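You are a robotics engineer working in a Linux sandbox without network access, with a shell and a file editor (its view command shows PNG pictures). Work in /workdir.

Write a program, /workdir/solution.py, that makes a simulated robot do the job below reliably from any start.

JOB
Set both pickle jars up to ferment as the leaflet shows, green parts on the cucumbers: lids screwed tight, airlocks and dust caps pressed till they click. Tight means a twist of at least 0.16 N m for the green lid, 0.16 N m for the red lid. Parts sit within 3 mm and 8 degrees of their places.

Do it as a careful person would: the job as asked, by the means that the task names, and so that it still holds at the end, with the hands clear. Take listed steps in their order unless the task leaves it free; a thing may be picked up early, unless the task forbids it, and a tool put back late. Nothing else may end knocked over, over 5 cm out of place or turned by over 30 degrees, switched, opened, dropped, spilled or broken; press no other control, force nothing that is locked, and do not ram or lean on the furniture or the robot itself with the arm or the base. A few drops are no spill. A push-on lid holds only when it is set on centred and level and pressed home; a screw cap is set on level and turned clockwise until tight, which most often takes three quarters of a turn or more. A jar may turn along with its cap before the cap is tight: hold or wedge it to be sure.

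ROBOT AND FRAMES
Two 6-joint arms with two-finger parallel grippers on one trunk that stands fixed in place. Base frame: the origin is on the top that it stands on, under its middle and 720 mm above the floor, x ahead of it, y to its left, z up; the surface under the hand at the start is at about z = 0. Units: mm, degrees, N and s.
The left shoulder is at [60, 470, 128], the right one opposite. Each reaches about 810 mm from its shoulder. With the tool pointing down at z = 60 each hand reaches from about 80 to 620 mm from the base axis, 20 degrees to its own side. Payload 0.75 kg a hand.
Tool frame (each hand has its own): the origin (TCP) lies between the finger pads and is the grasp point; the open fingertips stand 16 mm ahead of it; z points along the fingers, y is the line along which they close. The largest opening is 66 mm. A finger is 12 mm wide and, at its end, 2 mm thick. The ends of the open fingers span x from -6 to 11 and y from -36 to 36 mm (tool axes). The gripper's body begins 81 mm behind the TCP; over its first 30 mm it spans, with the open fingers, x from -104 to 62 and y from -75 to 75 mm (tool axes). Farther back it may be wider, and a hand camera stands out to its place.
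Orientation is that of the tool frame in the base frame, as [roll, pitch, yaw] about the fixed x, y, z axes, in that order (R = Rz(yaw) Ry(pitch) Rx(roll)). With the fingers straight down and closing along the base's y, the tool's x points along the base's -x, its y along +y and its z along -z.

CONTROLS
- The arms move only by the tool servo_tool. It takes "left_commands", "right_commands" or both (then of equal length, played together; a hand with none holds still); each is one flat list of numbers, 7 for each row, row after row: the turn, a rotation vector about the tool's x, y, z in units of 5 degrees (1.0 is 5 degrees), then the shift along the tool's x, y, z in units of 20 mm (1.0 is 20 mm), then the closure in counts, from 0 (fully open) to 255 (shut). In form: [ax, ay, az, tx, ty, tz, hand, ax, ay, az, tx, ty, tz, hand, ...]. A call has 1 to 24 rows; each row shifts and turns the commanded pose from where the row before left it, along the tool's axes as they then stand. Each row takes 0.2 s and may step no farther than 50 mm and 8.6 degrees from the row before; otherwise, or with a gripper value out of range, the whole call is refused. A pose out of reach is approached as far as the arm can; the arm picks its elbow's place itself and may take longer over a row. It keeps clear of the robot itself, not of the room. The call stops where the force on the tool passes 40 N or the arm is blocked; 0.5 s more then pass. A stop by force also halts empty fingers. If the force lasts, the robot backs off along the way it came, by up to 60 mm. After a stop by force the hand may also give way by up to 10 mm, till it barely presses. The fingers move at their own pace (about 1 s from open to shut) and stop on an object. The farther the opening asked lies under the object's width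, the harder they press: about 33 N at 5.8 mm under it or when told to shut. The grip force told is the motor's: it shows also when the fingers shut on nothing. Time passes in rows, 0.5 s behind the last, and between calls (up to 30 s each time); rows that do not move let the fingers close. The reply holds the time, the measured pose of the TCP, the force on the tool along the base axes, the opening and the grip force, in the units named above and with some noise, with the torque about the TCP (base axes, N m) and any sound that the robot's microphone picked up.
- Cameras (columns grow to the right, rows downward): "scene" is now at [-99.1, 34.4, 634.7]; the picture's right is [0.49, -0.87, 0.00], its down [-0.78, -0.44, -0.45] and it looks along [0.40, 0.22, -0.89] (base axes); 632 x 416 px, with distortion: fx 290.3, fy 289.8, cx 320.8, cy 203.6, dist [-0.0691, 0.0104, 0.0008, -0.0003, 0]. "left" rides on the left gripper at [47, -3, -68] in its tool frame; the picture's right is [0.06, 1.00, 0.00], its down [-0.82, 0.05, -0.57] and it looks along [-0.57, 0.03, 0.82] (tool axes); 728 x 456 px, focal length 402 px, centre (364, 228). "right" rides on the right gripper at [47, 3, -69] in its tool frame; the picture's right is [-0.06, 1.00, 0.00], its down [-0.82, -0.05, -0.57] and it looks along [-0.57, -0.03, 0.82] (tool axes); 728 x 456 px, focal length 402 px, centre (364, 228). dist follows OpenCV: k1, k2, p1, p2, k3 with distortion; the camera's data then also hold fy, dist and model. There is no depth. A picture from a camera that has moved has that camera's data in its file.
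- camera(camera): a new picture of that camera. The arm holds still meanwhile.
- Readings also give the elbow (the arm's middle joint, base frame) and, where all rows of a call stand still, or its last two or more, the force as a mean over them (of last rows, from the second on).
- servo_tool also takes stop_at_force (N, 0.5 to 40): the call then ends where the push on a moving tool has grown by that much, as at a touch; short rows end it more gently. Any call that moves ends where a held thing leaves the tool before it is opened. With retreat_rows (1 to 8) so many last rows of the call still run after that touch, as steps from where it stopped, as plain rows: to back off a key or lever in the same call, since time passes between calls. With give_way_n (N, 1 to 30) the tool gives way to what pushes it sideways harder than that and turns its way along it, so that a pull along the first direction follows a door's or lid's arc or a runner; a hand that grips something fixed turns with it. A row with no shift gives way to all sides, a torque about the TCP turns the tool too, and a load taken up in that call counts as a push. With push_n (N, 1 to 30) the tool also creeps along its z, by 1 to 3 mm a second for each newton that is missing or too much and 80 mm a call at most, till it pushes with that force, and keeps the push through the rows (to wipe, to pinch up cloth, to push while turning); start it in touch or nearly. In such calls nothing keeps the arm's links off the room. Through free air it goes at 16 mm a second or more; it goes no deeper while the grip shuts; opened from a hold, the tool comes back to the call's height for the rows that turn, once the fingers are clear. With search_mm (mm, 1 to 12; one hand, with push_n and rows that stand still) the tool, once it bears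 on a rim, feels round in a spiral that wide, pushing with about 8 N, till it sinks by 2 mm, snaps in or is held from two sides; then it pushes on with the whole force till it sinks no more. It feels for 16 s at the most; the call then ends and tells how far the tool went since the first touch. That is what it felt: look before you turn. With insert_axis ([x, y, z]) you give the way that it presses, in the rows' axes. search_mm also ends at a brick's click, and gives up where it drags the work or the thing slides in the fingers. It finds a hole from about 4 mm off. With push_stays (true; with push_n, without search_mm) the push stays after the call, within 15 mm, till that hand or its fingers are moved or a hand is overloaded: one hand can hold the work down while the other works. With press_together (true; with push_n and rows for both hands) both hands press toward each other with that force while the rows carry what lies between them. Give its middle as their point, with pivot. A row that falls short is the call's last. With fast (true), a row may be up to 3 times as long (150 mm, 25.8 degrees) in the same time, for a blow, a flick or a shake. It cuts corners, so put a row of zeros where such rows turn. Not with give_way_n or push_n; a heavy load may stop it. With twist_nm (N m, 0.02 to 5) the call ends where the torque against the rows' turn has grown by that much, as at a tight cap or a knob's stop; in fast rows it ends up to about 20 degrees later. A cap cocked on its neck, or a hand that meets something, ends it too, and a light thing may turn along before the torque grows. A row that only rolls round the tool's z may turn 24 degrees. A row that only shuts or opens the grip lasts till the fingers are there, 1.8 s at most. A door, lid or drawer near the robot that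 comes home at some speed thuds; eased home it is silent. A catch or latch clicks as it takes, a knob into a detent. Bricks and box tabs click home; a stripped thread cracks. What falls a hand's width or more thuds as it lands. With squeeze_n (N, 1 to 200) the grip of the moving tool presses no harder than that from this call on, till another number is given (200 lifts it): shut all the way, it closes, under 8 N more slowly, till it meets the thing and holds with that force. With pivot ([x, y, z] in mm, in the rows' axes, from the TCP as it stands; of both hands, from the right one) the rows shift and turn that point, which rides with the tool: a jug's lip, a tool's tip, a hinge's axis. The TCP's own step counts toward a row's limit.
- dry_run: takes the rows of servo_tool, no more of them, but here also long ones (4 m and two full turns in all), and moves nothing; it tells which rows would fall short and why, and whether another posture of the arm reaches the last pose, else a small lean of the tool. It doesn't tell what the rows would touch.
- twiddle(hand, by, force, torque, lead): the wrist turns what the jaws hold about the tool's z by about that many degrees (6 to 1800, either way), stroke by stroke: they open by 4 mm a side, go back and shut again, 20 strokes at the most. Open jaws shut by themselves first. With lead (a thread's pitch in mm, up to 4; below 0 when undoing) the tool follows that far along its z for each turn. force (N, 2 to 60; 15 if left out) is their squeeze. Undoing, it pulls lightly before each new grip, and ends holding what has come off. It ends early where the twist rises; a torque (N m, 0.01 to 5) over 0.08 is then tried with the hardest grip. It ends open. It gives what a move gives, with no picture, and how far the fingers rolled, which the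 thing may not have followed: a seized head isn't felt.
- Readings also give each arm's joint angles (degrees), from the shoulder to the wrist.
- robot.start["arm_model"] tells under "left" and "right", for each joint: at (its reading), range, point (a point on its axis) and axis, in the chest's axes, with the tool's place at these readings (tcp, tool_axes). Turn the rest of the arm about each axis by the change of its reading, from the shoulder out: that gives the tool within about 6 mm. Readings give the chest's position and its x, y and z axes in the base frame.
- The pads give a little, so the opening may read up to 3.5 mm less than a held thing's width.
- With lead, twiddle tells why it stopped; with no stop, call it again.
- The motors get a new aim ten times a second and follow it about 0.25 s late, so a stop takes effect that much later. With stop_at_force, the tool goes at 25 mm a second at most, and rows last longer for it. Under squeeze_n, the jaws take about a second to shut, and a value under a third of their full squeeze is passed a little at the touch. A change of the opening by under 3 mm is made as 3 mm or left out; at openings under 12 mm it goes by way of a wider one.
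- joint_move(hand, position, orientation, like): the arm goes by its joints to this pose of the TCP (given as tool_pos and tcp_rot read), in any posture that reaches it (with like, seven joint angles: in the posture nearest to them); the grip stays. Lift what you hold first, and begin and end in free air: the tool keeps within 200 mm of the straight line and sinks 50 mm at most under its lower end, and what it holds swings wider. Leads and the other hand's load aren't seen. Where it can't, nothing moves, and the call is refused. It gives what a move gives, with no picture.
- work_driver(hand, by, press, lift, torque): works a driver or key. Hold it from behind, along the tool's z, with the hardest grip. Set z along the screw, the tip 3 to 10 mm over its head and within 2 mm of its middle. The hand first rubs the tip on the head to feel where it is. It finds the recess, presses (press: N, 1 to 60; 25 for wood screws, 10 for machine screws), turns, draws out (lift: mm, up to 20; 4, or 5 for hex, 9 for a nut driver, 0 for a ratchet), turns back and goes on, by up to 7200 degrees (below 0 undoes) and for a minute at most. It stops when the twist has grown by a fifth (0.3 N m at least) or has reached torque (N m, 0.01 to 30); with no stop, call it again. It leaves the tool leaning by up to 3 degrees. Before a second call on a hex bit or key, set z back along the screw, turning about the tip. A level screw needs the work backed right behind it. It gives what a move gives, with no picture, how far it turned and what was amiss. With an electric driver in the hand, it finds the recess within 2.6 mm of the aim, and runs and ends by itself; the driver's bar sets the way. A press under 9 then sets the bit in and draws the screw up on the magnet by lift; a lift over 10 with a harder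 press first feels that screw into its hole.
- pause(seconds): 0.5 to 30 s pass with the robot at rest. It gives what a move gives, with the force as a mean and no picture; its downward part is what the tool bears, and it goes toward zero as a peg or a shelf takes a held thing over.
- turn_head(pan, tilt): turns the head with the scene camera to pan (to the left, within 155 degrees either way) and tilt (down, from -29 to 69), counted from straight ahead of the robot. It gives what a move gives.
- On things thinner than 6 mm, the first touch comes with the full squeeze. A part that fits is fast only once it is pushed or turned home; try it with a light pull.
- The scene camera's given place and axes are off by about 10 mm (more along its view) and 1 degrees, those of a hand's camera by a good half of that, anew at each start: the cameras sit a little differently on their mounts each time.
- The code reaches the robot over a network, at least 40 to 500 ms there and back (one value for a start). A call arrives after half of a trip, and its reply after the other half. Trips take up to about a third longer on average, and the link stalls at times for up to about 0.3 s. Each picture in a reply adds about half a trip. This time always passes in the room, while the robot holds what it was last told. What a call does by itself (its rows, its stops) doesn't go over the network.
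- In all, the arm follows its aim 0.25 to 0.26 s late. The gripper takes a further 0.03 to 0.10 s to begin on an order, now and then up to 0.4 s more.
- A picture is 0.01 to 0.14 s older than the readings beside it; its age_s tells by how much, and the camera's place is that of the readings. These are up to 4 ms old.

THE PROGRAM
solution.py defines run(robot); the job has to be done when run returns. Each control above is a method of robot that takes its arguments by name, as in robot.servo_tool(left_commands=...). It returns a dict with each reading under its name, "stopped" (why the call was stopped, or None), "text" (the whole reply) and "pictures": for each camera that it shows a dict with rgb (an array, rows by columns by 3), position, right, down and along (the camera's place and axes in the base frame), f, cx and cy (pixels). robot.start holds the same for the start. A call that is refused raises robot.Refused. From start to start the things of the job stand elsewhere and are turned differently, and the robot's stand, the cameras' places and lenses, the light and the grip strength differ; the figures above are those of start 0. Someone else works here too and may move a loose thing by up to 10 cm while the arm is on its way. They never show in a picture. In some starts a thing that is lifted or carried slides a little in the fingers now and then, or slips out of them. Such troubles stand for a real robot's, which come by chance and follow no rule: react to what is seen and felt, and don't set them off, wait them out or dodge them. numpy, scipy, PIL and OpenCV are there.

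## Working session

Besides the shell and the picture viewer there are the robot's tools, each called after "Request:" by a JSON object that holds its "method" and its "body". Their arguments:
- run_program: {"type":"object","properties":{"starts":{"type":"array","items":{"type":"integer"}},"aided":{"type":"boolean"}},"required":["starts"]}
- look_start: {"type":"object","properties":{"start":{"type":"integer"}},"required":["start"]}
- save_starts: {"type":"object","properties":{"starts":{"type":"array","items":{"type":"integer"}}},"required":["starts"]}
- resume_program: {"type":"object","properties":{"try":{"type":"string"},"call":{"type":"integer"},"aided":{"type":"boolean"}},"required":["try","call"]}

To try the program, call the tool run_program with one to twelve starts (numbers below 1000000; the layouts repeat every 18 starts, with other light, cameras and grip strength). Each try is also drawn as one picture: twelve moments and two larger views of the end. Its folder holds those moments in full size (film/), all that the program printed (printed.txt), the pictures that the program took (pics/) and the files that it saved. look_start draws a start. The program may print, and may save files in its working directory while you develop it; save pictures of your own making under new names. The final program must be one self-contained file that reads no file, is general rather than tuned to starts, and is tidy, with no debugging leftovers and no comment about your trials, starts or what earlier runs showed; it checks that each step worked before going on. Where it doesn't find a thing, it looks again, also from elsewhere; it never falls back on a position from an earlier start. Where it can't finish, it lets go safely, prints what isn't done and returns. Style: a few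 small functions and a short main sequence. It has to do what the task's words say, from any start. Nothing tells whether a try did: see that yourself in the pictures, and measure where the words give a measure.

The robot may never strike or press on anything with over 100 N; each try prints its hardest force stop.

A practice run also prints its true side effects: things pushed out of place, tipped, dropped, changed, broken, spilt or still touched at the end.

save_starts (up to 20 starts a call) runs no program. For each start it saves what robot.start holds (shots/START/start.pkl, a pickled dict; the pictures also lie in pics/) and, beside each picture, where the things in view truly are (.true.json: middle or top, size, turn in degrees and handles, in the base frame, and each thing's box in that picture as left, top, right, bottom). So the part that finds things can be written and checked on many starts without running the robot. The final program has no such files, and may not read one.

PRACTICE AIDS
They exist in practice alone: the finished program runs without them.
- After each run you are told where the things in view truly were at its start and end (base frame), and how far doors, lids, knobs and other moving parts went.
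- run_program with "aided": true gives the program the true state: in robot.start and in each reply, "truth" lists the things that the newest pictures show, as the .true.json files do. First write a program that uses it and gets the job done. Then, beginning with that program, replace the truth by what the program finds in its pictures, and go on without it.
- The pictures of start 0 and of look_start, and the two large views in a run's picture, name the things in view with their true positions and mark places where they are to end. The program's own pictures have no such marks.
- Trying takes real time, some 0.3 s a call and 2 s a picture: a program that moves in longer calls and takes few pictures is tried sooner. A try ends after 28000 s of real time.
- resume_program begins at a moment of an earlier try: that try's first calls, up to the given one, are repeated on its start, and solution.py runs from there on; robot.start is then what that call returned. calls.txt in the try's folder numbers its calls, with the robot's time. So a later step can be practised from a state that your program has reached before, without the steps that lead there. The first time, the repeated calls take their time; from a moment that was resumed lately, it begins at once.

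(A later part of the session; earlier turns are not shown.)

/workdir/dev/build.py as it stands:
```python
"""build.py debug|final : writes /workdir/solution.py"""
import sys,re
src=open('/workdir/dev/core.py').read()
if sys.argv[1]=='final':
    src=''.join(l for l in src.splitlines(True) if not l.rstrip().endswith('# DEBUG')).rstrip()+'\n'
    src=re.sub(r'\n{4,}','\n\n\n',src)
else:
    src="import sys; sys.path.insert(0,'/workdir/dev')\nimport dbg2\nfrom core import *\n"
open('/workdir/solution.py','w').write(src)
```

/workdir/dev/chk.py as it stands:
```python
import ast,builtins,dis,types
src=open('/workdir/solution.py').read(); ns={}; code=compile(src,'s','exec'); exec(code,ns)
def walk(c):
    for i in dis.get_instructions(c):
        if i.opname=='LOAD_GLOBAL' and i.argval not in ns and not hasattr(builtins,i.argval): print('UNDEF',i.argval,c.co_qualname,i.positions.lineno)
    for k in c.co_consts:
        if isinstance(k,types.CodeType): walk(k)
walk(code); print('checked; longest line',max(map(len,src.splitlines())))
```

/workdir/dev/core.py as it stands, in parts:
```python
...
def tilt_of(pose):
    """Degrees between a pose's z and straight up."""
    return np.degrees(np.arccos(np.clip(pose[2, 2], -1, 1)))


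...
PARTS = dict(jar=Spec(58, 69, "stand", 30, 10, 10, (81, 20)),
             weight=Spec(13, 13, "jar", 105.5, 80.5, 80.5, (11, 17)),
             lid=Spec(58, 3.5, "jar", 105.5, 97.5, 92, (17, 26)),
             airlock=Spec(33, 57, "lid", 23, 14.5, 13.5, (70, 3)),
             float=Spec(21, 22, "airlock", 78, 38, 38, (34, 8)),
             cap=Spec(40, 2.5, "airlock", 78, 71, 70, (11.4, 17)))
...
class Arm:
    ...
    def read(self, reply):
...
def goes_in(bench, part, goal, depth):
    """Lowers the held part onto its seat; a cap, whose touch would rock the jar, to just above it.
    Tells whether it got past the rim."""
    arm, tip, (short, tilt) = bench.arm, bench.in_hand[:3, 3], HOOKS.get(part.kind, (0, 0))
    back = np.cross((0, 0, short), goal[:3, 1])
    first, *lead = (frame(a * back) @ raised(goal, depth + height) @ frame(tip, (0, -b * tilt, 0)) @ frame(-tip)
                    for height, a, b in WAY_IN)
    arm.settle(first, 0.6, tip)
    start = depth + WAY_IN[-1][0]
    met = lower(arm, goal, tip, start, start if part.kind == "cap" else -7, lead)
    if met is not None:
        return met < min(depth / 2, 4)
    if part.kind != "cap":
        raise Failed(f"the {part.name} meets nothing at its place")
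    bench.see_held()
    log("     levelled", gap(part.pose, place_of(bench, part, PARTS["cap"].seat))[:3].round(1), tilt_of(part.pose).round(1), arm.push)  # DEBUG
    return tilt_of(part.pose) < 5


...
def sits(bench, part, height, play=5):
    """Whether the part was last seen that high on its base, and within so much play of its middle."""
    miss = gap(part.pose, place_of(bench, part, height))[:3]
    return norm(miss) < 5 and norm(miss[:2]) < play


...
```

```bash
cd /workdir && python - <<'E'
s=open('dev/core.py').read()
a="    return tilt_of(part.pose) < 5\n"
assert s.count(a)==1
s=s.replace(a,"    return tilt_of(part.pose) < 5 and sits(bench, part, PARTS[\"cap\"].seat)\n")
open('dev/core.py','w').write(s)
E
python dev/build.py final && python dev/chk.py && cp solution.py dev/final_056.py && cp dev/core.py dev/core_056.py; grep -nE "DEBUG|log\(|open\(|import |truth|show\(" solution.py; diff dev/final_047.py solution.py | grep '^>' | cut -c3-; wc -l solution.py
```

```text
checked; longest line 120
7:from collections import namedtuple
8:from contextlib import suppress
10:import cv2
11:import numpy as np
12:from numpy.linalg import inv, norm
13:from scipy.spatial.transform import Rotation
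# A lid or a cap is hooked on, so as not to jolt the jar: it comes down short of the middle and tipped (mm, degrees),
# its near edge going over the rim first, and is then drawn to the middle and levelled.
HOOKS = dict(lid=(1.8, 6), cap=(1.3, 9))
# The steps of that way: the height above the rim, and the shares that are left of the shortfall and of the tilt.
WAY_IN = [(7, 1, 1), (5.1, 1, 1), (3.2, 1, 1), (1.2, 1, 1), (-0.7, 1, 1), (-0.8, 0.3, 1), (-0.9, -0.4, 0.9),
          (-2.4, -0.3, 0.67), (-3.8, -0.15, 0.33), (-5.4, 0, 0)]
HOPS = [(0, 0), (0.7, 0), (0, 0.9), (0, -0.9), (-0.9, 0), (1.5, 0), (-1.6, 0)]      # shifts to try: back and aside
def lower(arm, goal, tip, start, end, lead=()):
    """Steps the tool through the lead's poses, then down from start to end, in mm above the goal.
    Gives the height at which it met something."""
    free_push, heights = -np.inf, np.linspace(start, end, int(np.ceil((start - end) / 1.9)) + 1)[1:]
    for step, pose in enumerate([*lead, *(raised(goal, height) for height in heights)]):
        arm.move(pose, 1, rest=2)
        behind = gap(arm.pose @ frame(tip), pose @ frame(tip))[2]
        elif arm.push > free_push + 4 and behind > 0.3 or behind > 4.5:
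            return gap(arm.pose @ frame(tip), goal @ frame(tip))[2]
def hangs_in(bench, part, goal, depth, turn):
    arm, tip, fingers = bench.arm, bench.in_hand[:3, 3], carry(inv(bench.in_hand), bench.finger_tips())
    arm.settle(raised(goal, depth + 7), 0.6, tip)
    met = lower(arm, goal, tip, depth + 7, end)
def goes_in(bench, part, goal, depth):
    """Lowers the held part onto its seat; a cap, whose touch would rock the jar, to just above it.
    Tells whether it got past the rim."""
    arm, tip, (short, tilt) = bench.arm, bench.in_hand[:3, 3], HOOKS.get(part.kind, (0, 0))
    back = np.cross((0, 0, short), goal[:3, 1])
    first, *lead = (frame(a * back) @ raised(goal, depth + height) @ frame(tip, (0, -b * tilt, 0)) @ frame(-tip)
                    for height, a, b in WAY_IN)
    arm.settle(first, 0.6, tip)
    start = depth + WAY_IN[-1][0]
    met = lower(arm, goal, tip, start, start if part.kind == "cap" else -7, lead)
    if met is not None:
        return met < min(depth / 2, 4)
    if part.kind != "cap":
    bench.see_held()
    return tilt_of(part.pose) < 5 and sits(bench, part, PARTS["cap"].seat)
    spec, planned = PARTS[part.kind], seating(bench, part, swing)
        goal = aim_at(bench, part, turn)[0]
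        aim = frame(np.cross((0, 0, back), goal[:3, 1]) + aside * goal[:3, 1]) @ goal
        if hangs_in(bench, part, aim, depth, turn) if part.kind == "float" else goes_in(bench, part, aim, depth):
        bench.arm.move(raised(goal, depth + 14), 6)
    for play in (1.4, 1.4, 1.4, 1.8, 2.3, 2.8):
1274 solution.py
```

Request:
{"method": "run_program", "body": {"starts": [600,601,602,603,604,605,606,607,608,609,610,611]}}

```text
start 600: the program ran to its end; ended at 1314 s after 986 calls; force stops 0; side effects: none; picture: runs/056_start600/film.png
truly, at the start (base frame, mm): cucumber jar middle [320.0, 365.0, 65.0], turned -90.0 degrees; pickle weight middle [225.0, 255.0, 24.0], turned -90.0 degrees; airlock float middle [220.0, 503.0, 29.0], turned -90.0 degrees; onion jar middle [320.0, 5.0, 65.0], turned -90.0 degrees; pickle weight middle [225.0, 115.0, 24.0], turned -90.0 degrees; airlock float middle [220.0, -133.0, 29.0], turned -90.0 degrees; green lid middle [226.0, 345.0, 24.0], turned -90.0 degrees; green airlock middle [295.0, 460.0, 51.0], turned -90.0 degrees; green dust cap middle [220.0, 433.0, 18.0], turned -90.0 degrees; red lid middle [226.0, 25.0, 24.0], turned -90.0 degrees; red airlock middle [295.0, -90.0, 51.0], turned -90.0 degrees; red dust cap middle [220.0, -63.0, 18.0], turned -90.0 degrees; teal gym shorts middle [409.0, -324.0, 34.0], its own corners (two of the hem, then the upper outer ends) [[363.0, -314.0, 1.0], [372.0, -443.0, 1.0], [476.0, -442.0, 5.0], [502.0, -294.0, 2.0]], the middle of its top edge [429.0, -400.0, 1.0], 18% lying open; pickling leaflet middle [579.0, 485.0, 133.0], turned -86.0 degrees; jar stand middle [330.0, 185.0, 27.0], turned -90.0 degrees; pickling board middle [300.0, 185.0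, 11.0], turned -90.0 degrees
truly, at the end (base frame, mm): cucumber jar middle [330.0, 242.0, 75.0], turned -94.0 degrees; airlock float middle [330.0, 242.0, 182.0], turned -152.0 degrees; onion jar middle [328.0, 132.0, 75.0], turned -93.0 degrees; airlock float middle [328.0, 133.0, 182.0], turned -68.0 degrees; green lid middle [330.0, 242.0, 126.0], turned 119.0 degrees; green airlock middle [330.0, 242.0, 166.0], turned -129.0 degrees; green dust cap middle [330.0, 242.0, 203.0], turned -119.0 degrees; red lid middle [328.0, 132.0, 126.0], turned -177.0 degrees; red airlock middle [328.0, 132.0, 166.0], turned -78.0 degrees; red dust cap middle [328.0, 132.0, 203.0], turned -62.0 degrees; teal gym shorts middle [409.0, -324.0, 34.0], its own corners (two of the hem, then the upper outer ends) [[363.0, -314.0, 1.0], [372.0, -443.0, 1.0], [476.0, -442.0, 5.0], [502.0, -294.0, 2.0]], the middle of its top edge [429.0, -400.0, 1.0], 18% lying open; jar stand middle [329.0, 187.0, 27.0], turned -91.0 degrees; pickling board middle [300.0, 185.0, 11.0], turned -90.0 degrees
Both jars are set up.

start 601: the program ran to its end; ended at 1311 s after 1022 calls; force stops 0; side effects: none; picture: runs/056_start601/film.png
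truly, at the start (base frame, mm): cucumber jar middle [320.0, 365.0, 65.0], turned -90.0 degrees; pickle weight middle [225.0, 255.0, 24.0], turned -90.0 degrees; airlock float middle [220.0, 503.0, 29.0], turned -90.0 degrees; onion jar middle [320.0, 5.0, 65.0], turned -90.0 degrees; pickle weight middle [225.0, 115.0, 24.0], turned -90.0 degrees; airlock float middle [220.0, -133.0, 29.0], turned -90.0 degrees; green lid middle [226.0, 345.0, 24.0], turned -90.0 degrees; green airlock middle [295.0, 460.0, 51.0], turned -90.0 degrees; green dust cap middle [220.0, 433.0, 18.0], turned -90.0 degrees; red lid middle [226.0, 25.0, 24.0], turned -90.0 degrees; red airlock middle [295.0, -90.0, 51.0], turned -90.0 degrees; red dust cap middle [220.0, -63.0, 18.0], turned -90.0 degrees; teal gym shorts middle [409.0, -324.0, 34.0], its own corners (two of the hem, then the upper outer ends) [[363.0, -314.0, 1.0], [372.0, -443.0, 1.0], [476.0, -442.0, 5.0], [502.0, -294.0, 2.0]], the middle of its top edge [429.0, -400.0, 1.0], 18% lying open; jar stand middle [330.0, 185.0, 27.0], turned -90.0 degrees; pickling leaflet middle [540.0, 509.0, 133.0], turned -92.0 degrees; pickling board middle [300.0, 185.0, 11.0], turned -90.0 degrees
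truly, at the end (base frame, mm): cucumber jar middle [332.0, 241.0, 75.0], turned -93.0 degrees; airlock float middle [332.0, 242.0, 182.0], turned -150.0 degrees; onion jar middle [330.0, 131.0, 75.0], turned -93.0 degrees; airlock float middle [330.0, 131.0, 182.0], turned -69.0 degrees; green lid middle [332.0, 241.0, 126.0], turned 128.0 degrees; green airlock middle [332.0, 241.0, 166.0], turned -130.0 degrees; green dust cap middle [332.0, 241.0, 203.0], turned -121.0 degrees; red lid middle [330.0, 131.0, 126.0], turned -163.0 degrees; red airlock middle [330.0, 131.0, 166.0], turned -79.0 degrees; red dust cap middle [330.0, 131.0, 203.0], turned -70.0 degrees; teal gym shorts middle [409.0, -324.0, 34.0], its own corners (two of the hem, then the upper outer ends) [[363.0, -314.0, 1.0], [372.0, -443.0, 1.0], [476.0, -442.0, 5.0], [502.0, -294.0, 2.0]], the middle of its top edge [429.0, -400.0, 1.0], 18% lying open; jar stand middle [331.0, 186.0, 27.0], turned -91.0 degrees; pickling board middle [300.0, 185.0, 11.0], turned -90.0 degrees
red weight, try 1: the red weight is not where it should be
Both jars are set up.

start 602: the program ran to its end; ended at 1468 s after 1108 calls; force stops 0; side effects: none; picture: runs/056_start602/film.png
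truly, at the start (base frame, mm): cucumber jar middle [320.0, 365.0, 65.0], turned -90.0 degrees; pickle weight middle [225.0, 255.0, 24.0], turned -90.0 degrees; airlock float middle [220.0, 503.0, 29.0], turned -90.0 degrees; onion jar middle [320.0, 5.0, 65.0], turned -90.0 degrees; pickle weight middle [225.0, 115.0, 24.0], turned -90.0 degrees; airlock float middle [220.0, -133.0, 29.0], turned -90.0 degrees; green lid middle [226.0, 345.0, 24.0], turned -90.0 degrees; green airlock middle [295.0, 460.0, 51.0], turned -90.0 degrees; green dust cap middle [220.0, 433.0, 18.0], turned -90.0 degrees; red lid middle [226.0, 25.0, 24.0], turned -90.0 degrees; red airlock middle [295.0, -90.0, 51.0], turned -90.0 degrees; red dust cap middle [220.0, -63.0, 18.0], turned -90.0 degrees; teal gym shorts middle [409.0, -324.0, 34.0], its own corners (two of the hem, then the upper outer ends) [[363.0, -314.0, 1.0], [372.0, -443.0, 1.0], [476.0, -442.0, 5.0], [502.0, -294.0, 2.0]], the middle of its top edge [429.0, -400.0, 1.0], 18% lying open; pickling leaflet middle [576.0, 518.0, 133.0], turned -92.0 degrees; jar stand middle [330.0, 185.0, 27.0], turned -90.0 degrees; pickling board middle [300.0, 185.0, 11.0], turned -90.0 degrees
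truly, at the end (base frame, mm): cucumber jar middle [331.0, 241.0, 75.0], turned -93.0 degrees; airlock float middle [331.0, 242.0, 182.0], turned -143.0 degrees; onion jar middle [331.0, 132.0, 75.0], turned -92.0 degrees; airlock float middle [329.0, 131.0, 182.0], turned -70.0 degrees; green lid middle [331.0, 241.0, 126.0], turned 128.0 degrees; green airlock middle [331.0, 241.0, 166.0], turned -131.0 degrees; green dust cap middle [331.0, 241.0, 203.0], turned -112.0 degrees; red lid middle [331.0, 132.0, 126.0], turned -160.0 degrees; red airlock middle [331.0, 132.0, 166.0], turned -80.0 degrees; red dust cap middle [331.0, 132.0, 203.0], turned -69.0 degrees; teal gym shorts middle [409.0, -324.0, 34.0], its own corners (two of the hem, then the upper outer ends) [[363.0, -314.0, 1.0], [372.0, -443.0, 1.0], [476.0, -442.0, 5.0], [502.0, -294.0, 2.0]], the middle of its top edge [429.0, -400.0, 1.0], 18% lying open; jar stand middle [330.0, 186.0, 27.0], turned -90.0 degrees; pickling board middle [300.0, 185.0, 11.0], turned -90.0 degrees
Both jars are set up.

start 603: the program ran to its end; ended at 1206 s after 918 calls; force stops 0; side effects: none; picture: runs/056_start603/film.png
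truly, at the start (base frame, mm): cucumber jar middle [320.0, 365.0, 65.0], turned -90.0 degrees; pickle weight middle [225.0, 255.0, 24.0], turned -90.0 degrees; airlock float middle [220.0, 503.0, 29.0], turned -90.0 degrees; onion jar middle [320.0, 5.0, 65.0], turned -90.0 degrees; pickle weight middle [225.0, 115.0, 24.0], turned -90.0 degrees; airlock float middle [220.0, -133.0, 29.0], turned -90.0 degrees; green lid middle [226.0, 345.0, 24.0], turned -90.0 degrees; green airlock middle [295.0, 460.0, 51.0], turned -90.0 degrees; green dust cap middle [220.0, 433.0, 18.0], turned -90.0 degrees; red lid middle [226.0, 25.0, 24.0], turned -90.0 degrees; red airlock middle [295.0, -90.0, 51.0], turned -90.0 degrees; red dust cap middle [220.0, -63.0, 18.0], turned -90.0 degrees; teal gym shorts middle [409.0, -324.0, 34.0], its own corners (two of the hem, then the upper outer ends) [[363.0, -314.0, 1.0], [372.0, -443.0, 1.0], [476.0, -442.0, 5.0], [502.0, -294.0, 2.0]], the middle of its top edge [429.0, -400.0, 1.0], 18% lying open; pickling leaflet middle [547.0, 462.0, 133.0], turned -96.0 degrees; jar stand middle [330.0, 185.0, 27.0], turned -90.0 degrees; pickling board middle [300.0, 185.0, 11.0], turned -90.0 degrees
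truly, at the end (base frame, mm): cucumber jar middle [331.0, 241.0, 75.0], turned -93.0 degrees; airlock float middle [330.0, 241.0, 182.0], turned -138.0 degrees; onion jar middle [330.0, 131.0, 75.0], turned -93.0 degrees; airlock float middle [329.0, 131.0, 182.0], turned -67.0 degrees; green lid middle [331.0, 241.0, 126.0], turned 127.0 degrees; green airlock middle [331.0, 241.0, 166.0], turned -129.0 degrees; green dust cap middle [331.0, 241.0, 203.0], turned -109.0 degrees; red lid middle [330.0, 131.0, 126.0], turned -161.0 degrees; red airlock middle [330.0, 131.0, 166.0], turned -79.0 degrees; red dust cap middle [330.0, 131.0, 203.0], turned -69.0 degrees; teal gym shorts middle [409.0, -324.0, 34.0], its own corners (two of the hem, then the upper outer ends) [[363.0, -314.0, 1.0], [372.0, -443.0, 1.0], [476.0, -442.0, 5.0], [502.0, -294.0, 2.0]], the middle of its top edge [429.0, -400.0, 1.0], 18% lying open; jar stand middle [330.0, 186.0, 27.0], turned -90.0 degrees; pickling board middle [300.0, 185.0, 11.0], turned -90.0 degrees
Both jars are set up.

start 604: the program ran to its end; ended at 1234 s after 936 calls; force stops 0; side effects: none; picture: runs/056_start604/film.png
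truly, at the start (base frame, mm): cucumber jar middle [320.0, 365.0, 65.0], turned -90.0 degrees; pickle weight middle [225.0, 255.0, 24.0], turned -90.0 degrees; airlock float middle [220.0, 503.0, 29.0], turned -90.0 degrees; onion jar middle [320.0, 5.0, 65.0], turned -90.0 degrees; pickle weight middle [225.0, 115.0, 24.0], turned -90.0 degrees; airlock float middle [220.0, -133.0, 29.0], turned -90.0 degrees; green lid middle [226.0, 345.0, 24.0], turned -90.0 degrees; green airlock middle [295.0, 460.0, 51.0], turned -90.0 degrees; green dust cap middle [220.0, 433.0, 18.0], turned -90.0 degrees; red lid middle [226.0, 25.0, 24.0], turned -90.0 degrees; red airlock middle [295.0, -90.0, 51.0], turned -90.0 degrees; red dust cap middle [220.0, -63.0, 18.0], turned -90.0 degrees; teal gym shorts middle [409.0, -324.0, 34.0], its own corners (two of the hem, then the upper outer ends) [[363.0, -314.0, 1.0], [372.0, -443.0, 1.0], [476.0, -442.0, 5.0], [502.0, -294.0, 2.0]], the middle of its top edge [429.0, -400.0, 1.0], 18% lying open; pickling leaflet middle [608.0, 414.0, 133.0], turned -89.0 degrees; jar stand middle [330.0, 185.0, 27.0], turned -90.0 degrees; pickling board middle [300.0, 185.0, 11.0], turned -90.0 degrees
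truly, at the end (base frame, mm): cucumber jar middle [331.0, 241.0, 75.0], turned -94.0 degrees; airlock float middle [330.0, 242.0, 182.0], turned -149.0 degrees; onion jar middle [330.0, 131.0, 75.0], turned -93.0 degrees; airlock float middle [329.0, 131.0, 182.0], turned -67.0 degrees; green lid middle [331.0, 241.0, 126.0], turned 104.0 degrees; green airlock middle [331.0, 241.0, 166.0], turned -129.0 degrees; green dust cap middle [331.0, 241.0, 203.0], turned -123.0 degrees; red lid middle [330.0, 131.0, 126.0], turned 152.0 degrees; red airlock middle [330.0, 131.0, 166.0], turned -79.0 degrees; red dust cap middle [330.0, 131.0, 203.0], turned -72.0 degrees; teal gym shorts middle [409.0, -324.0, 34.0], its own corners (two of the hem, then the upper outer ends) [[363.0, -314.0, 1.0], [372.0, -443.0, 1.0], [476.0, -442.0, 5.0], [502.0, -294.0, 2.0]], the middle of its top edge [429.0, -400.0, 1.0], 18% lying open; jar stand middle [330.0, 186.0, 27.0], turned -91.0 degrees; pickling board middle [300.0, 185.0, 11.0], turned -90.0 degrees
Both jars are set up.

start 605: the program ran to its end; ended at 1234 s after 966 calls; force stops 0; side effects: none; picture: runs/056_start605/film.png
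truly, at the start (base frame, mm): cucumber jar middle [320.0, 365.0, 65.0], turned -90.0 degrees; pickle weight middle [225.0, 255.0, 24.0], turned -90.0 degrees; airlock float middle [220.0, 503.0, 29.0], turned -90.0 degrees; onion jar middle [320.0, 5.0, 65.0], turned -90.0 degrees; pickle weight middle [225.0, 115.0, 24.0], turned -90.0 degrees; airlock float middle [220.0, -133.0, 29.0], turned -90.0 degrees; green lid middle [226.0, 345.0, 24.0], turned -90.0 degrees; green airlock middle [295.0, 460.0, 51.0], turned -90.0 degrees; green dust cap middle [220.0, 433.0, 18.0], turned -90.0 degrees; red lid middle [226.0, 25.0, 24.0], turned -90.0 degrees; red airlock middle [295.0, -90.0, 51.0], turned -90.0 degrees; red dust cap middle [220.0, -63.0, 18.0], turned -90.0 degrees; teal gym shorts middle [409.0, -324.0, 34.0], its own corners (two of the hem, then the upper outer ends) [[363.0, -314.0, 1.0], [372.0, -443.0, 1.0], [476.0, -442.0, 5.0], [502.0, -294.0, 2.0]], the middle of its top edge [429.0, -400.0, 1.0], 18% lying open; jar stand middle [330.0, 185.0, 27.0], turned -90.0 degrees; pickling board middle [300.0, 185.0, 11.0], turned -90.0 degrees; pickling leaflet middle [594.0, 427.0, 133.0], turned -82.0 degrees
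truly, at the end (base frame, mm): cucumber jar middle [332.0, 239.0, 75.0], turned -93.0 degrees; airlock float middle [332.0, 238.0, 182.0], turned -151.0 degrees; onion jar middle [331.0, 129.0, 75.0], turned -93.0 degrees; airlock float middle [331.0, 130.0, 182.0], turned -68.0 degrees; green lid middle [332.0, 239.0, 126.0], turned 120.0 degrees; green airlock middle [332.0, 239.0, 166.0], turned -130.0 degrees; green dust cap middle [332.0, 239.0, 203.0], turned -120.0 degrees; red lid middle [331.0, 129.0, 126.0], turned -162.0 degrees; red airlock middle [331.0, 129.0, 166.0], turned -80.0 degrees; red dust cap middle [331.0, 129.0, 203.0], turned -70.0 degrees; teal gym shorts middle [409.0, -324.0, 34.0], its own corners (two of the hem, then the upper outer ends) [[363.0, -314.0, 1.0], [372.0, -443.0, 1.0], [476.0, -442.0, 5.0], [502.0, -294.0, 2.0]], the middle of its top edge [429.0, -400.0, 1.0], 18% lying open; jar stand middle [332.0, 184.0, 27.0], turned -91.0 degrees; pickling board middle [300.0, 185.0, 11.0], turned -90.0 degrees
Both jars are set up.

start 606: the program ran to its end; ended at 1627 s after 974 calls; force stops 0; side effects: none; picture: runs/056_start606/film.png
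truly, at the start (base frame, mm): cucumber jar middle [320.0, 365.0, 65.0], turned -90.0 degrees; pickle weight middle [225.0, 255.0, 24.0], turned -90.0 degrees; airlock float middle [220.0, 503.0, 29.0], turned -90.0 degrees; onion jar middle [320.0, 5.0, 65.0], turned -90.0 degrees; pickle weight middle [225.0, 115.0, 24.0], turned -90.0 degrees; airlock float middle [220.0, -133.0, 29.0], turned -90.0 degrees; green lid middle [226.0, 345.0, 24.0], turned -90.0 degrees; green airlock middle [295.0, 460.0, 51.0], turned -90.0 degrees; green dust cap middle [220.0, 433.0, 18.0], turned -90.0 degrees; red lid middle [226.0, 25.0, 24.0], turned -90.0 degrees; red airlock middle [295.0, -90.0, 51.0], turned -90.0 degrees; red dust cap middle [220.0, -63.0, 18.0], turned -90.0 degrees; teal gym shorts middle [409.0, -324.0, 34.0], its own corners (two of the hem, then the upper outer ends) [[363.0, -314.0, 1.0], [372.0, -443.0, 1.0], [476.0, -442.0, 5.0], [502.0, -294.0, 2.0]], the middle of its top edge [429.0, -400.0, 1.0], 18% lying open; jar stand middle [330.0, 185.0, 27.0], turned -90.0 degrees; pickling board middle [300.0, 185.0, 11.0], turned -90.0 degrees; pickling leaflet middle [578.0, 414.0, 133.0], turned -97.0 degrees
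truly, at the end (base frame, mm): cucumber jar middle [333.0, 241.0, 75.0], turned -92.0 degrees; airlock float middle [334.0, 242.0, 182.0], turned -139.0 degrees; onion jar middle [332.0, 131.0, 75.0], turned -93.0 degrees; airlock float middle [332.0, 131.0, 182.0], turned -70.0 degrees; green lid middle [333.0, 241.0, 126.0], turned 129.0 degrees; green airlock middle [333.0, 241.0, 166.0], turned -129.0 degrees; green dust cap middle [333.0, 241.0, 203.0], turned -110.0 degrees; red lid middle [332.0, 131.0, 126.0], turned -160.0 degrees; red airlock middle [332.0, 131.0, 166.0], turned -78.0 degrees; red dust cap middle [332.0, 131.0, 203.0], turned -67.0 degrees; teal gym shorts middle [409.0, -324.0, 34.0], its own corners (two of the hem, then the upper outer ends) [[363.0, -314.0, 1.0], [372.0, -443.0, 1.0], [476.0, -442.0, 5.0], [502.0, -294.0, 2.0]], the middle of its top edge [429.0, -400.0, 1.0], 18% lying open; jar stand middle [332.0, 186.0, 27.0], turned -91.0 degrees; pickling board middle [300.0, 185.0, 11.0], turned -90.0 degrees
Both jars are set up.

start 607: the program ran to its end; ended at 1395 s after 943 calls; force stops 0; side effects: none; picture: runs/056_start607/film.png
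truly, at the start (base frame, mm): cucumber jar middle [320.0, 365.0, 65.0], turned -90.0 degrees; pickle weight middle [225.0, 255.0, 24.0], turned -90.0 degrees; airlock float middle [220.0, 503.0, 29.0], turned -90.0 degrees; onion jar middle [320.0, 5.0, 65.0], turned -90.0 degrees; pickle weight middle [225.0, 115.0, 24.0], turned -90.0 degrees; airlock float middle [220.0, -133.0, 29.0], turned -90.0 degrees; green lid middle [226.0, 345.0, 24.0], turned -90.0 degrees; green airlock middle [295.0, 460.0, 51.0], turned -90.0 degrees; green dust cap middle [220.0, 433.0, 18.0], turned -90.0 degrees; red lid middle [226.0, 25.0, 24.0], turned -90.0 degrees; red airlock middle [295.0, -90.0, 51.0], turned -90.0 degrees; red dust cap middle [220.0, -63.0, 18.0], turned -90.0 degrees; teal gym shorts middle [409.0, -324.0, 34.0], its own corners (two of the hem, then the upper outer ends) [[363.0, -314.0, 1.0], [372.0, -443.0, 1.0], [476.0, -442.0, 5.0], [502.0, -294.0, 2.0]], the middle of its top edge [429.0, -400.0, 1.0], 18% lying open; pickling leaflet middle [561.0, 464.0, 133.0], turned -85.0 degrees; jar stand middle [330.0, 185.0, 27.0], turned -90.0 degrees; pickling board middle [300.0, 185.0, 11.0], turned -90.0 degrees
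truly, at the end (base frame, mm): cucumber jar middle [334.0, 238.0, 75.0], turned -94.0 degrees; airlock float middle [334.0, 238.0, 182.0], turned -140.0 degrees; onion jar middle [332.0, 128.0, 75.0], turned -94.0 degrees; airlock float middle [332.0, 128.0, 182.0], turned -69.0 degrees; green lid middle [334.0, 238.0, 126.0], turned 126.0 degrees; green airlock middle [334.0, 238.0, 166.0], turned -130.0 degrees; green dust cap middle [334.0, 238.0, 203.0], turned -113.0 degrees; red lid middle [332.0, 128.0, 126.0], turned -161.0 degrees; red airlock middle [332.0, 128.0, 166.0], turned -80.0 degrees; red dust cap middle [332.0, 128.0, 203.0], turned -66.0 degrees; teal gym shorts middle [409.0, -324.0, 34.0], its own corners (two of the hem, then the upper outer ends) [[363.0, -314.0, 1.0], [372.0, -443.0, 1.0], [476.0, -442.0, 5.0], [502.0, -294.0, 2.0]], the middle of its top edge [429.0, -400.0, 1.0], 18% lying open; jar stand middle [333.0, 183.0, 27.0], turned -91.0 degrees; pickling board middle [300.0, 185.0, 11.0], turned -90.0 degrees
Both jars are set up.

start 608: the program ran to its end; ended at 1246 s after 928 calls; force stops 0; side effects: none; picture: runs/056_start608/film.png
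truly, at the start (base frame, mm): cucumber jar middle [320.0, 365.0, 65.0], turned -90.0 degrees; pickle weight middle [225.0, 255.0, 24.0], turned -90.0 degrees; airlock float middle [220.0, 503.0, 29.0], turned -90.0 degrees; onion jar middle [320.0, 5.0, 65.0], turned -90.0 degrees; pickle weight middle [225.0, 115.0, 24.0], turned -90.0 degrees; airlock float middle [220.0, -133.0, 29.0], turned -90.0 degrees; green lid middle [226.0, 345.0, 24.0], turned -90.0 degrees; green airlock middle [295.0, 460.0, 51.0], turned -90.0 degrees; green dust cap middle [220.0, 433.0, 18.0], turned -90.0 degrees; red lid middle [226.0, 25.0, 24.0], turned -90.0 degrees; red airlock middle [295.0, -90.0, 51.0], turned -90.0 degrees; red dust cap middle [220.0, -63.0, 18.0], turned -90.0 degrees; teal gym shorts middle [409.0, -324.0, 34.0], its own corners (two of the hem, then the upper outer ends) [[363.0, -314.0, 1.0], [372.0, -443.0, 1.0], [476.0, -442.0, 5.0], [502.0, -294.0, 2.0]], the middle of its top edge [429.0, -400.0, 1.0], 18% lying open; jar stand middle [330.0, 185.0, 27.0], turned -90.0 degrees; pickling board middle [300.0, 185.0, 11.0], turned -90.0 degrees; pickling leaflet middle [581.0, 518.0, 133.0], turned -89.0 degrees
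truly, at the end (base frame, mm): cucumber jar middle [332.0, 241.0, 75.0], turned -93.0 degrees; airlock float middle [331.0, 241.0, 182.0], turned -138.0 degrees; onion jar middle [330.0, 131.0, 75.0], turned -93.0 degrees; airlock float middle [330.0, 131.0, 182.0], turned -67.0 degrees; green lid middle [332.0, 241.0, 126.0], turned 129.0 degrees; green airlock middle [332.0, 241.0, 166.0], turned -128.0 degrees; green dust cap middle [332.0, 241.0, 203.0], turned -109.0 degrees; red lid middle [330.0, 131.0, 126.0], turned -171.0 degrees; red airlock middle [330.0, 131.0, 166.0], turned -74.0 degrees; red dust cap middle [330.0, 131.0, 203.0], turned -66.0 degrees; teal gym shorts middle [409.0, -324.0, 34.0], its own corners (two of the hem, then the upper outer ends) [[363.0, -314.0, 1.0], [372.0, -443.0, 1.0], [476.0, -442.0, 5.0], [502.0, -294.0, 2.0]], the middle of its top edge [429.0, -400.0, 1.0], 18% lying open; jar stand middle [331.0, 186.0, 27.0], turned -91.0 degrees; pickling board middle [300.0, 185.0, 11.0], turned -90.0 degrees
Both jars are set up.

start 609: the program ran to its end; ended at 1341 s after 989 calls; force stops 0; side effects: none; picture: runs/056_start609/film.png
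truly, at the start (base frame, mm): cucumber jar middle [320.0, 365.0, 65.0], turned -90.0 degrees; pickle weight middle [225.0, 255.0, 24.0], turned -90.0 degrees; airlock float middle [220.0, 503.0, 29.0], turned -90.0 degrees; onion jar middle [320.0, 5.0, 65.0], turned -90.0 degrees; pickle weight middle [225.0, 115.0, 24.0], turned -90.0 degrees; airlock float middle [220.0, -133.0, 29.0], turned -90.0 degrees; green lid middle [226.0, 345.0, 24.0], turned -90.0 degrees; green airlock middle [295.0, 460.0, 51.0], turned -90.0 degrees; green dust cap middle [220.0, 433.0, 18.0], turned -90.0 degrees; red lid middle [226.0, 25.0, 24.0], turned -90.0 degrees; red airlock middle [295.0, -90.0, 51.0], turned -90.0 degrees; red dust cap middle [220.0, -63.0, 18.0], turned -90.0 degrees; teal gym shorts middle [409.0, -324.0, 34.0], its own corners (two of the hem, then the upper outer ends) [[363.0, -314.0, 1.0], [372.0, -443.0, 1.0], [476.0, -442.0, 5.0], [502.0, -294.0, 2.0]], the middle of its top edge [429.0, -400.0, 1.0], 18% lying open; jar stand middle [330.0, 185.0, 27.0], turned -90.0 degrees; pickling board middle [300.0, 185.0, 11.0], turned -90.0 degrees; pickling leaflet middle [574.0, 416.0, 133.0], turned -98.0 degrees
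truly, at the end (base frame, mm): cucumber jar middle [333.0, 241.0, 75.0], turned -94.0 degrees; airlock float middle [332.0, 241.0, 182.0], turned -149.0 degrees; onion jar middle [331.0, 131.0, 75.0], turned -93.0 degrees; airlock float middle [332.0, 131.0, 182.0], turned -67.0 degrees; green lid middle [333.0, 241.0, 126.0], turned 118.0 degrees; green airlock middle [333.0, 241.0, 166.0], turned -128.0 degrees; green dust cap middle [333.0, 241.0, 203.0], turned -119.0 degrees; red lid middle [331.0, 131.0, 126.0], turned -162.0 degrees; red airlock middle [331.0, 131.0, 166.0], turned -80.0 degrees; red dust cap middle [331.0, 131.0, 203.0], turned -68.0 degrees; teal gym shorts middle [409.0, -324.0, 34.0], its own corners (two of the hem, then the upper outer ends) [[363.0, -314.0, 1.0], [372.0, -443.0, 1.0], [476.0, -442.0, 5.0], [502.0, -294.0, 2.0]], the middle of its top edge [429.0, -400.0, 1.0], 18% lying open; jar stand middle [332.0, 186.0, 27.0], turned -91.0 degrees; pickling board middle [300.0, 185.0, 11.0], turned -90.0 degrees; pickling leaflet middle [574.0, 416.0, 133.0], turned -98.0 degrees
Both jars are set up.

start 610: the program ran to its end; ended at 1499 s after 1128 calls; force stops 0; side effects: none; picture: runs/056_start610/film.png
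truly, at the start (base frame, mm): cucumber jar middle [320.0, 365.0, 65.0], turned -90.0 degrees; pickle weight middle [225.0, 255.0, 24.0], turned -90.0 degrees; airlock float middle [220.0, 503.0, 29.0], turned -90.0 degrees; onion jar middle [320.0, 5.0, 65.0], turned -90.0 degrees; pickle weight middle [225.0, 115.0, 24.0], turned -90.0 degrees; airlock float middle [220.0, -133.0, 29.0], turned -90.0 degrees; green lid middle [226.0, 345.0, 24.0], turned -90.0 degrees; green airlock middle [295.0, 460.0, 51.0], turned -90.0 degrees; green dust cap middle [220.0, 433.0, 18.0], turned -90.0 degrees; red lid middle [226.0, 25.0, 24.0], turned -90.0 degrees; red airlock middle [295.0, -90.0, 51.0], turned -90.0 degrees; red dust cap middle [220.0, -63.0, 18.0], turned -90.0 degrees; teal gym shorts middle [409.0, -324.0, 34.0], its own corners (two of the hem, then the upper outer ends) [[363.0, -314.0, 1.0], [372.0, -443.0, 1.0], [476.0, -442.0, 5.0], [502.0, -294.0, 2.0]], the middle of its top edge [429.0, -400.0, 1.0], 18% lying open; pickling leaflet middle [564.0, 518.0, 133.0], turned -84.0 degrees; jar stand middle [330.0, 185.0, 27.0], turned -90.0 degrees; pickling board middle [300.0, 185.0, 11.0], turned -90.0 degrees
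truly, at the end (base frame, mm): cucumber jar middle [330.0, 239.0, 75.0], turned -93.0 degrees; airlock float middle [330.0, 239.0, 182.0], turned -141.0 degrees; onion jar middle [328.0, 130.0, 75.0], turned -94.0 degrees; airlock float middle [327.0, 129.0, 182.0], turned -71.0 degrees; green lid middle [330.0, 239.0, 126.0], turned 115.0 degrees; green airlock middle [330.0, 239.0, 166.0], turned -132.0 degrees; green dust cap middle [330.0, 239.0, 203.0], turned -124.0 degrees; red lid middle [328.0, 130.0, 126.0], turned -164.0 degrees; red airlock middle [328.0, 130.0, 166.0], turned -71.0 degrees; red dust cap middle [328.0, 130.0, 203.0], turned -71.0 degrees; teal gym shorts middle [409.0, -324.0, 34.0], its own corners (two of the hem, then the upper outer ends) [[363.0, -314.0, 1.0], [372.0, -443.0, 1.0], [476.0, -442.0, 5.0], [502.0, -294.0, 2.0]], the middle of its top edge [429.0, -400.0, 1.0], 18% lying open; jar stand middle [329.0, 184.0, 27.0], turned -91.0 degrees; pickling board middle [300.0, 185.0, 11.0], turned -90.0 degrees
Both jars are set up.

start 611: the program ran to its end; ended at 1406 s after 962 calls; force stops 0; side effects: none; picture: runs/056_start611/film.png
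truly, at the start (base frame, mm): cucumber jar middle [320.0, 365.0, 65.0], turned -90.0 degrees; pickle weight middle [225.0, 255.0, 24.0], turned -90.0 degrees; airlock float middle [220.0, 503.0, 29.0], turned -90.0 degrees; onion jar middle [320.0, 5.0, 65.0], turned -90.0 degrees; pickle weight middle [225.0, 115.0, 24.0], turned -90.0 degrees; airlock float middle [220.0, -133.0, 29.0], turned -90.0 degrees; green lid middle [226.0, 345.0, 24.0], turned -90.0 degrees; green airlock middle [295.0, 460.0, 51.0], turned -90.0 degrees; green dust cap middle [220.0, 433.0, 18.0], turned -90.0 degrees; red lid middle [226.0, 25.0, 24.0], turned -90.0 degrees; red airlock middle [295.0, -90.0, 51.0], turned -90.0 degrees; red dust cap middle [220.0, -63.0, 18.0], turned -90.0 degrees; teal gym shorts middle [409.0, -324.0, 34.0], its own corners (two of the hem, then the upper outer ends) [[363.0, -314.0, 1.0], [372.0, -443.0, 1.0], [476.0, -442.0, 5.0], [502.0, -294.0, 2.0]], the middle of its top edge [429.0, -400.0, 1.0], 18% lying open; jar stand middle [330.0, 185.0, 27.0], turned -90.0 degrees; pickling board middle [300.0, 185.0, 11.0], turned -90.0 degrees; pickling leaflet middle [573.0, 456.0, 133.0], turned -86.0 degrees
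truly, at the end (base frame, mm): cucumber jar middle [330.0, 238.0, 75.0], turned -93.0 degrees; airlock float middle [331.0, 238.0, 182.0], turned -151.0 degrees; onion jar middle [329.0, 128.0, 75.0], turned -93.0 degrees; airlock float middle [329.0, 127.0, 182.0], turned -69.0 degrees; green lid middle [330.0, 238.0, 126.0], turned 116.0 degrees; green airlock middle [330.0, 238.0, 166.0], turned -130.0 degrees; green dust cap middle [330.0, 237.0, 203.0], turned -120.0 degrees; red lid middle [329.0, 128.0, 126.0], turned -161.0 degrees; red airlock middle [329.0, 128.0, 166.0], turned -70.0 degrees; red dust cap middle [329.0, 128.0, 203.0], turned -69.0 degrees; teal gym shorts middle [409.0, -324.0, 34.0], its own corners (two of the hem, then the upper outer ends) [[363.0, -314.0, 1.0], [372.0, -443.0, 1.0], [476.0, -442.0, 5.0], [502.0, -294.0, 2.0]], the middle of its top edge [429.0, -400.0, 1.0], 18% lying open; jar stand middle [329.0, 183.0, 27.0], turned -91.0 degrees; pickling board middle [300.0, 185.0, 11.0], turned -90.0 degrees
Both jars are set up.
```

```bash
cd /workdir; cmp solution.py dev/final_056.py && cmp solution.py runs/056_start601/solution.py && echo same; ls runs/056_start601/pics | grep left.png | head -60 | tr '\n' ' '
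```

```text
same
000_left.png 005_left.png 006_left.png 010_left.png 014_left.png 018_left.png 022_left.png 026_left.png 029_left.png 033_left.png 037_left.png 040_left.png 045_left.png 050_left.png 060_left.png 065_left.png 099_left.png 1002_left.png 1027_left.png 102_left.png 1033_left.png 1048_left.png 1056_left.png 1059_left.png 107_left.png 1082_left.png 118_left.png 123_left.png 163_left.png 166_left.png 171_left.png 178_left.png 183_left.png 217_left.png 220_left.png 224_left.png 234_left.png 238_left.png 274_left.png 277_left.png 281_left.png 294_left.png 298_left.png 330_left.png 334_left.png 338_left.png 346_left.png 349_left.png 352_left.png 356_left.png 359_left.png 362_left.png 365_left.png 368_left.png 372_left.png 375_left.png 378_left.png 382_left.png 385_left.png 389_left.png 
```

Request:
{"method": "save_starts", "body": {"starts": [600,601,602,603,604,605,606,607,608,609,610,611]}}

```text
shots/600: start.pkl, pics/000_scene.true.json, pics/000_right.true.json, pics/000_left.true.json
shots/601: start.pkl, pics/000_scene.true.json, pics/000_right.true.json, pics/000_left.true.json
shots/602: start.pkl, pics/000_scene.true.json, pics/000_right.true.json, pics/000_left.true.json
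shots/603: start.pkl, pics/000_scene.true.json, pics/000_right.true.json, pics/000_left.true.json
shots/604: start.pkl, pics/000_scene.true.json, pics/000_right.true.json, pics/000_left.true.json
shots/605: start.pkl, pics/000_scene.true.json, pics/000_right.true.json, pics/000_left.true.json
shots/606: start.pkl, pics/000_scene.true.json, pics/000_right.true.json, pics/000_left.true.json
shots/607: start.pkl, pics/000_scene.true.json, pics/000_right.true.json, pics/000_left.true.json
shots/608: start.pkl, pics/000_scene.true.json, pics/000_right.true.json, pics/000_left.true.json
shots/609: start.pkl, pics/000_scene.true.json, pics/000_right.true.json, pics/000_left.true.json
shots/610: start.pkl, pics/000_scene.true.json, pics/000_right.true.json, pics/000_left.true.json
shots/611: start.pkl, pics/000_scene.true.json, pics/000_right.true.json, pics/000_left.true.json
```

View /workdir/runs/056_start601/film.png

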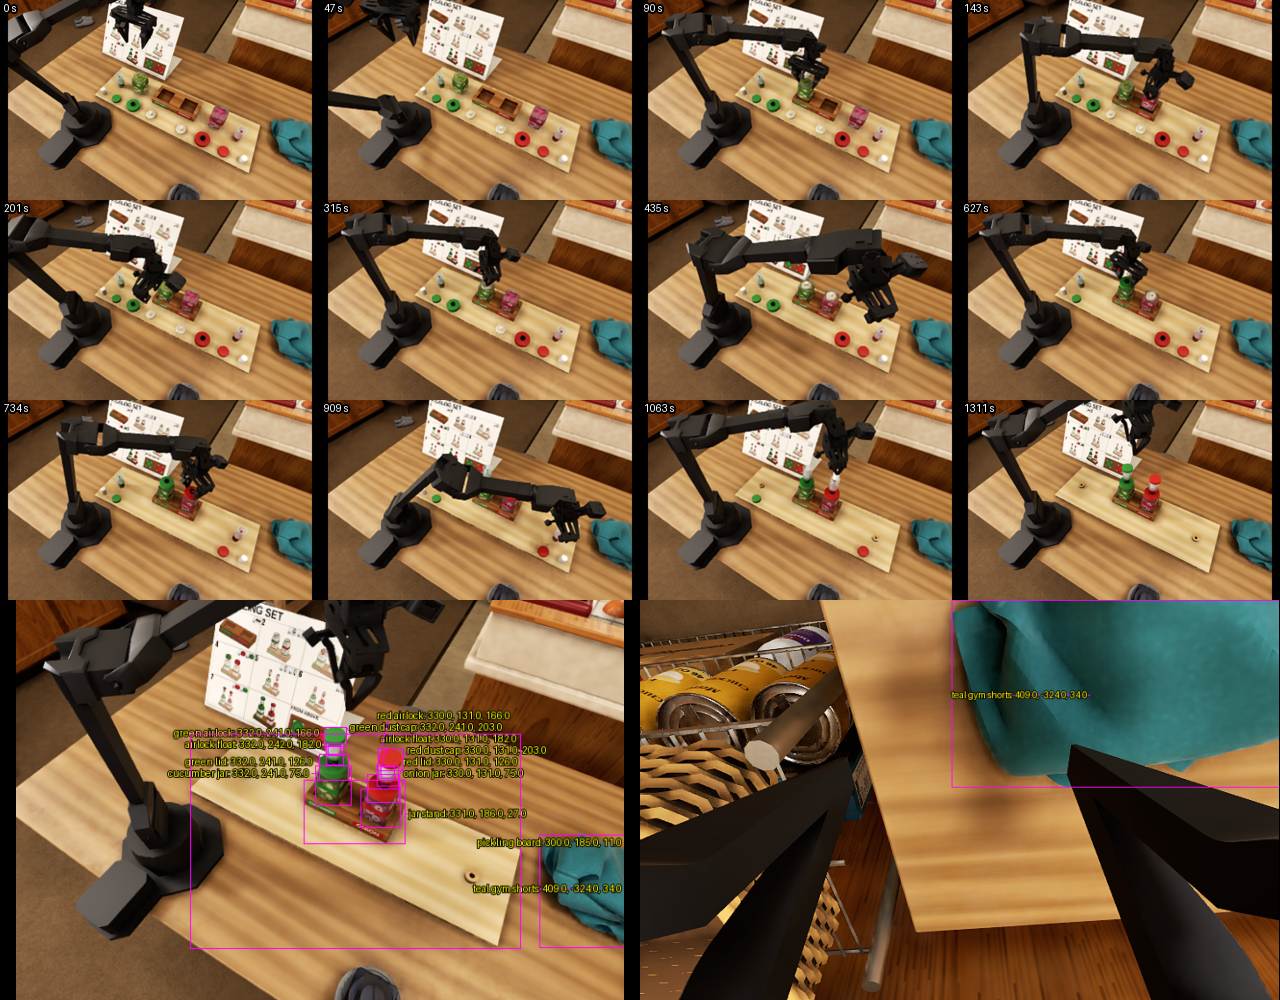

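```bash
cd /workdir && cmp solution.py dev/final_056.py && echo same && wc solution.py && cat runs/056_start601/printed.txt; ls runs/056_start601 | head; ls runs/056_start601/pics | grep png | tr '\n' ' '
```

```text
same
 1274  8218 65204 solution.py
red weight, try 1: the red weight is not where it should be
Both jars are set up.
calls.txt
film
film.png
pics
printed.txt
solution.py
000_left.png 000_right.png 000_scene.png 005_left.png 006_left.png 010_left.png 014_left.png 018_left.png 022_left.png 026_left.png 029_left.png 033_left.png 037_left.png 040_left.png 045_left.png 050_left.png 060_left.png 065_left.png 099_left.png 1002_left.png 1027_left.png 102_left.png 1033_left.png 1048_left.png 1056_left.png 1059_left.png 107_left.png 1082_left.png 118_left.png 123_left.png 163_left.png 166_left.png 171_left.png 178_left.png 183_left.png 217_left.png 220_left.png 224_left.png 234_left.png 238_left.png 274_left.png 277_left.png 281_left.png 294_left.png 298_left.png 330_left.png 334_left.png 338_left.png 346_left.png 349_left.png 352_left.png 356_left.png 359_left.png 362_left.png 365_left.png 368_left.png 372_left.png 375_left.png 378_left.png 382_left.png 385_left.png 389_left.png 396_left.png 400_left.png 429_left.png 432_left.png 490_left.png 527_left.png 530_left.png 534_left.png 546_left.png 551_left.png 576_left.png 579_left.png 638_left.png 675_left.png 678_left.png 682_left.png 690_left.png 695_left.png 727_left.png 730_left.png 733_left.png 737_left.png 756_left.png 761_left.png 790_left.png 793_left.png 796_left.png 800_left.png 807_left.png 812_left.png 831_left.png 842_left.png 843_left.png 846_left.png 850_left.png 866_left.png 871_left.png 898_left.png 918_left.png 919_left.png 922_left.png 927_left.png 934_left.png 939_left.png 956_left.png 964_left.png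 967_left.png 995_left.png 998_left.png 
```

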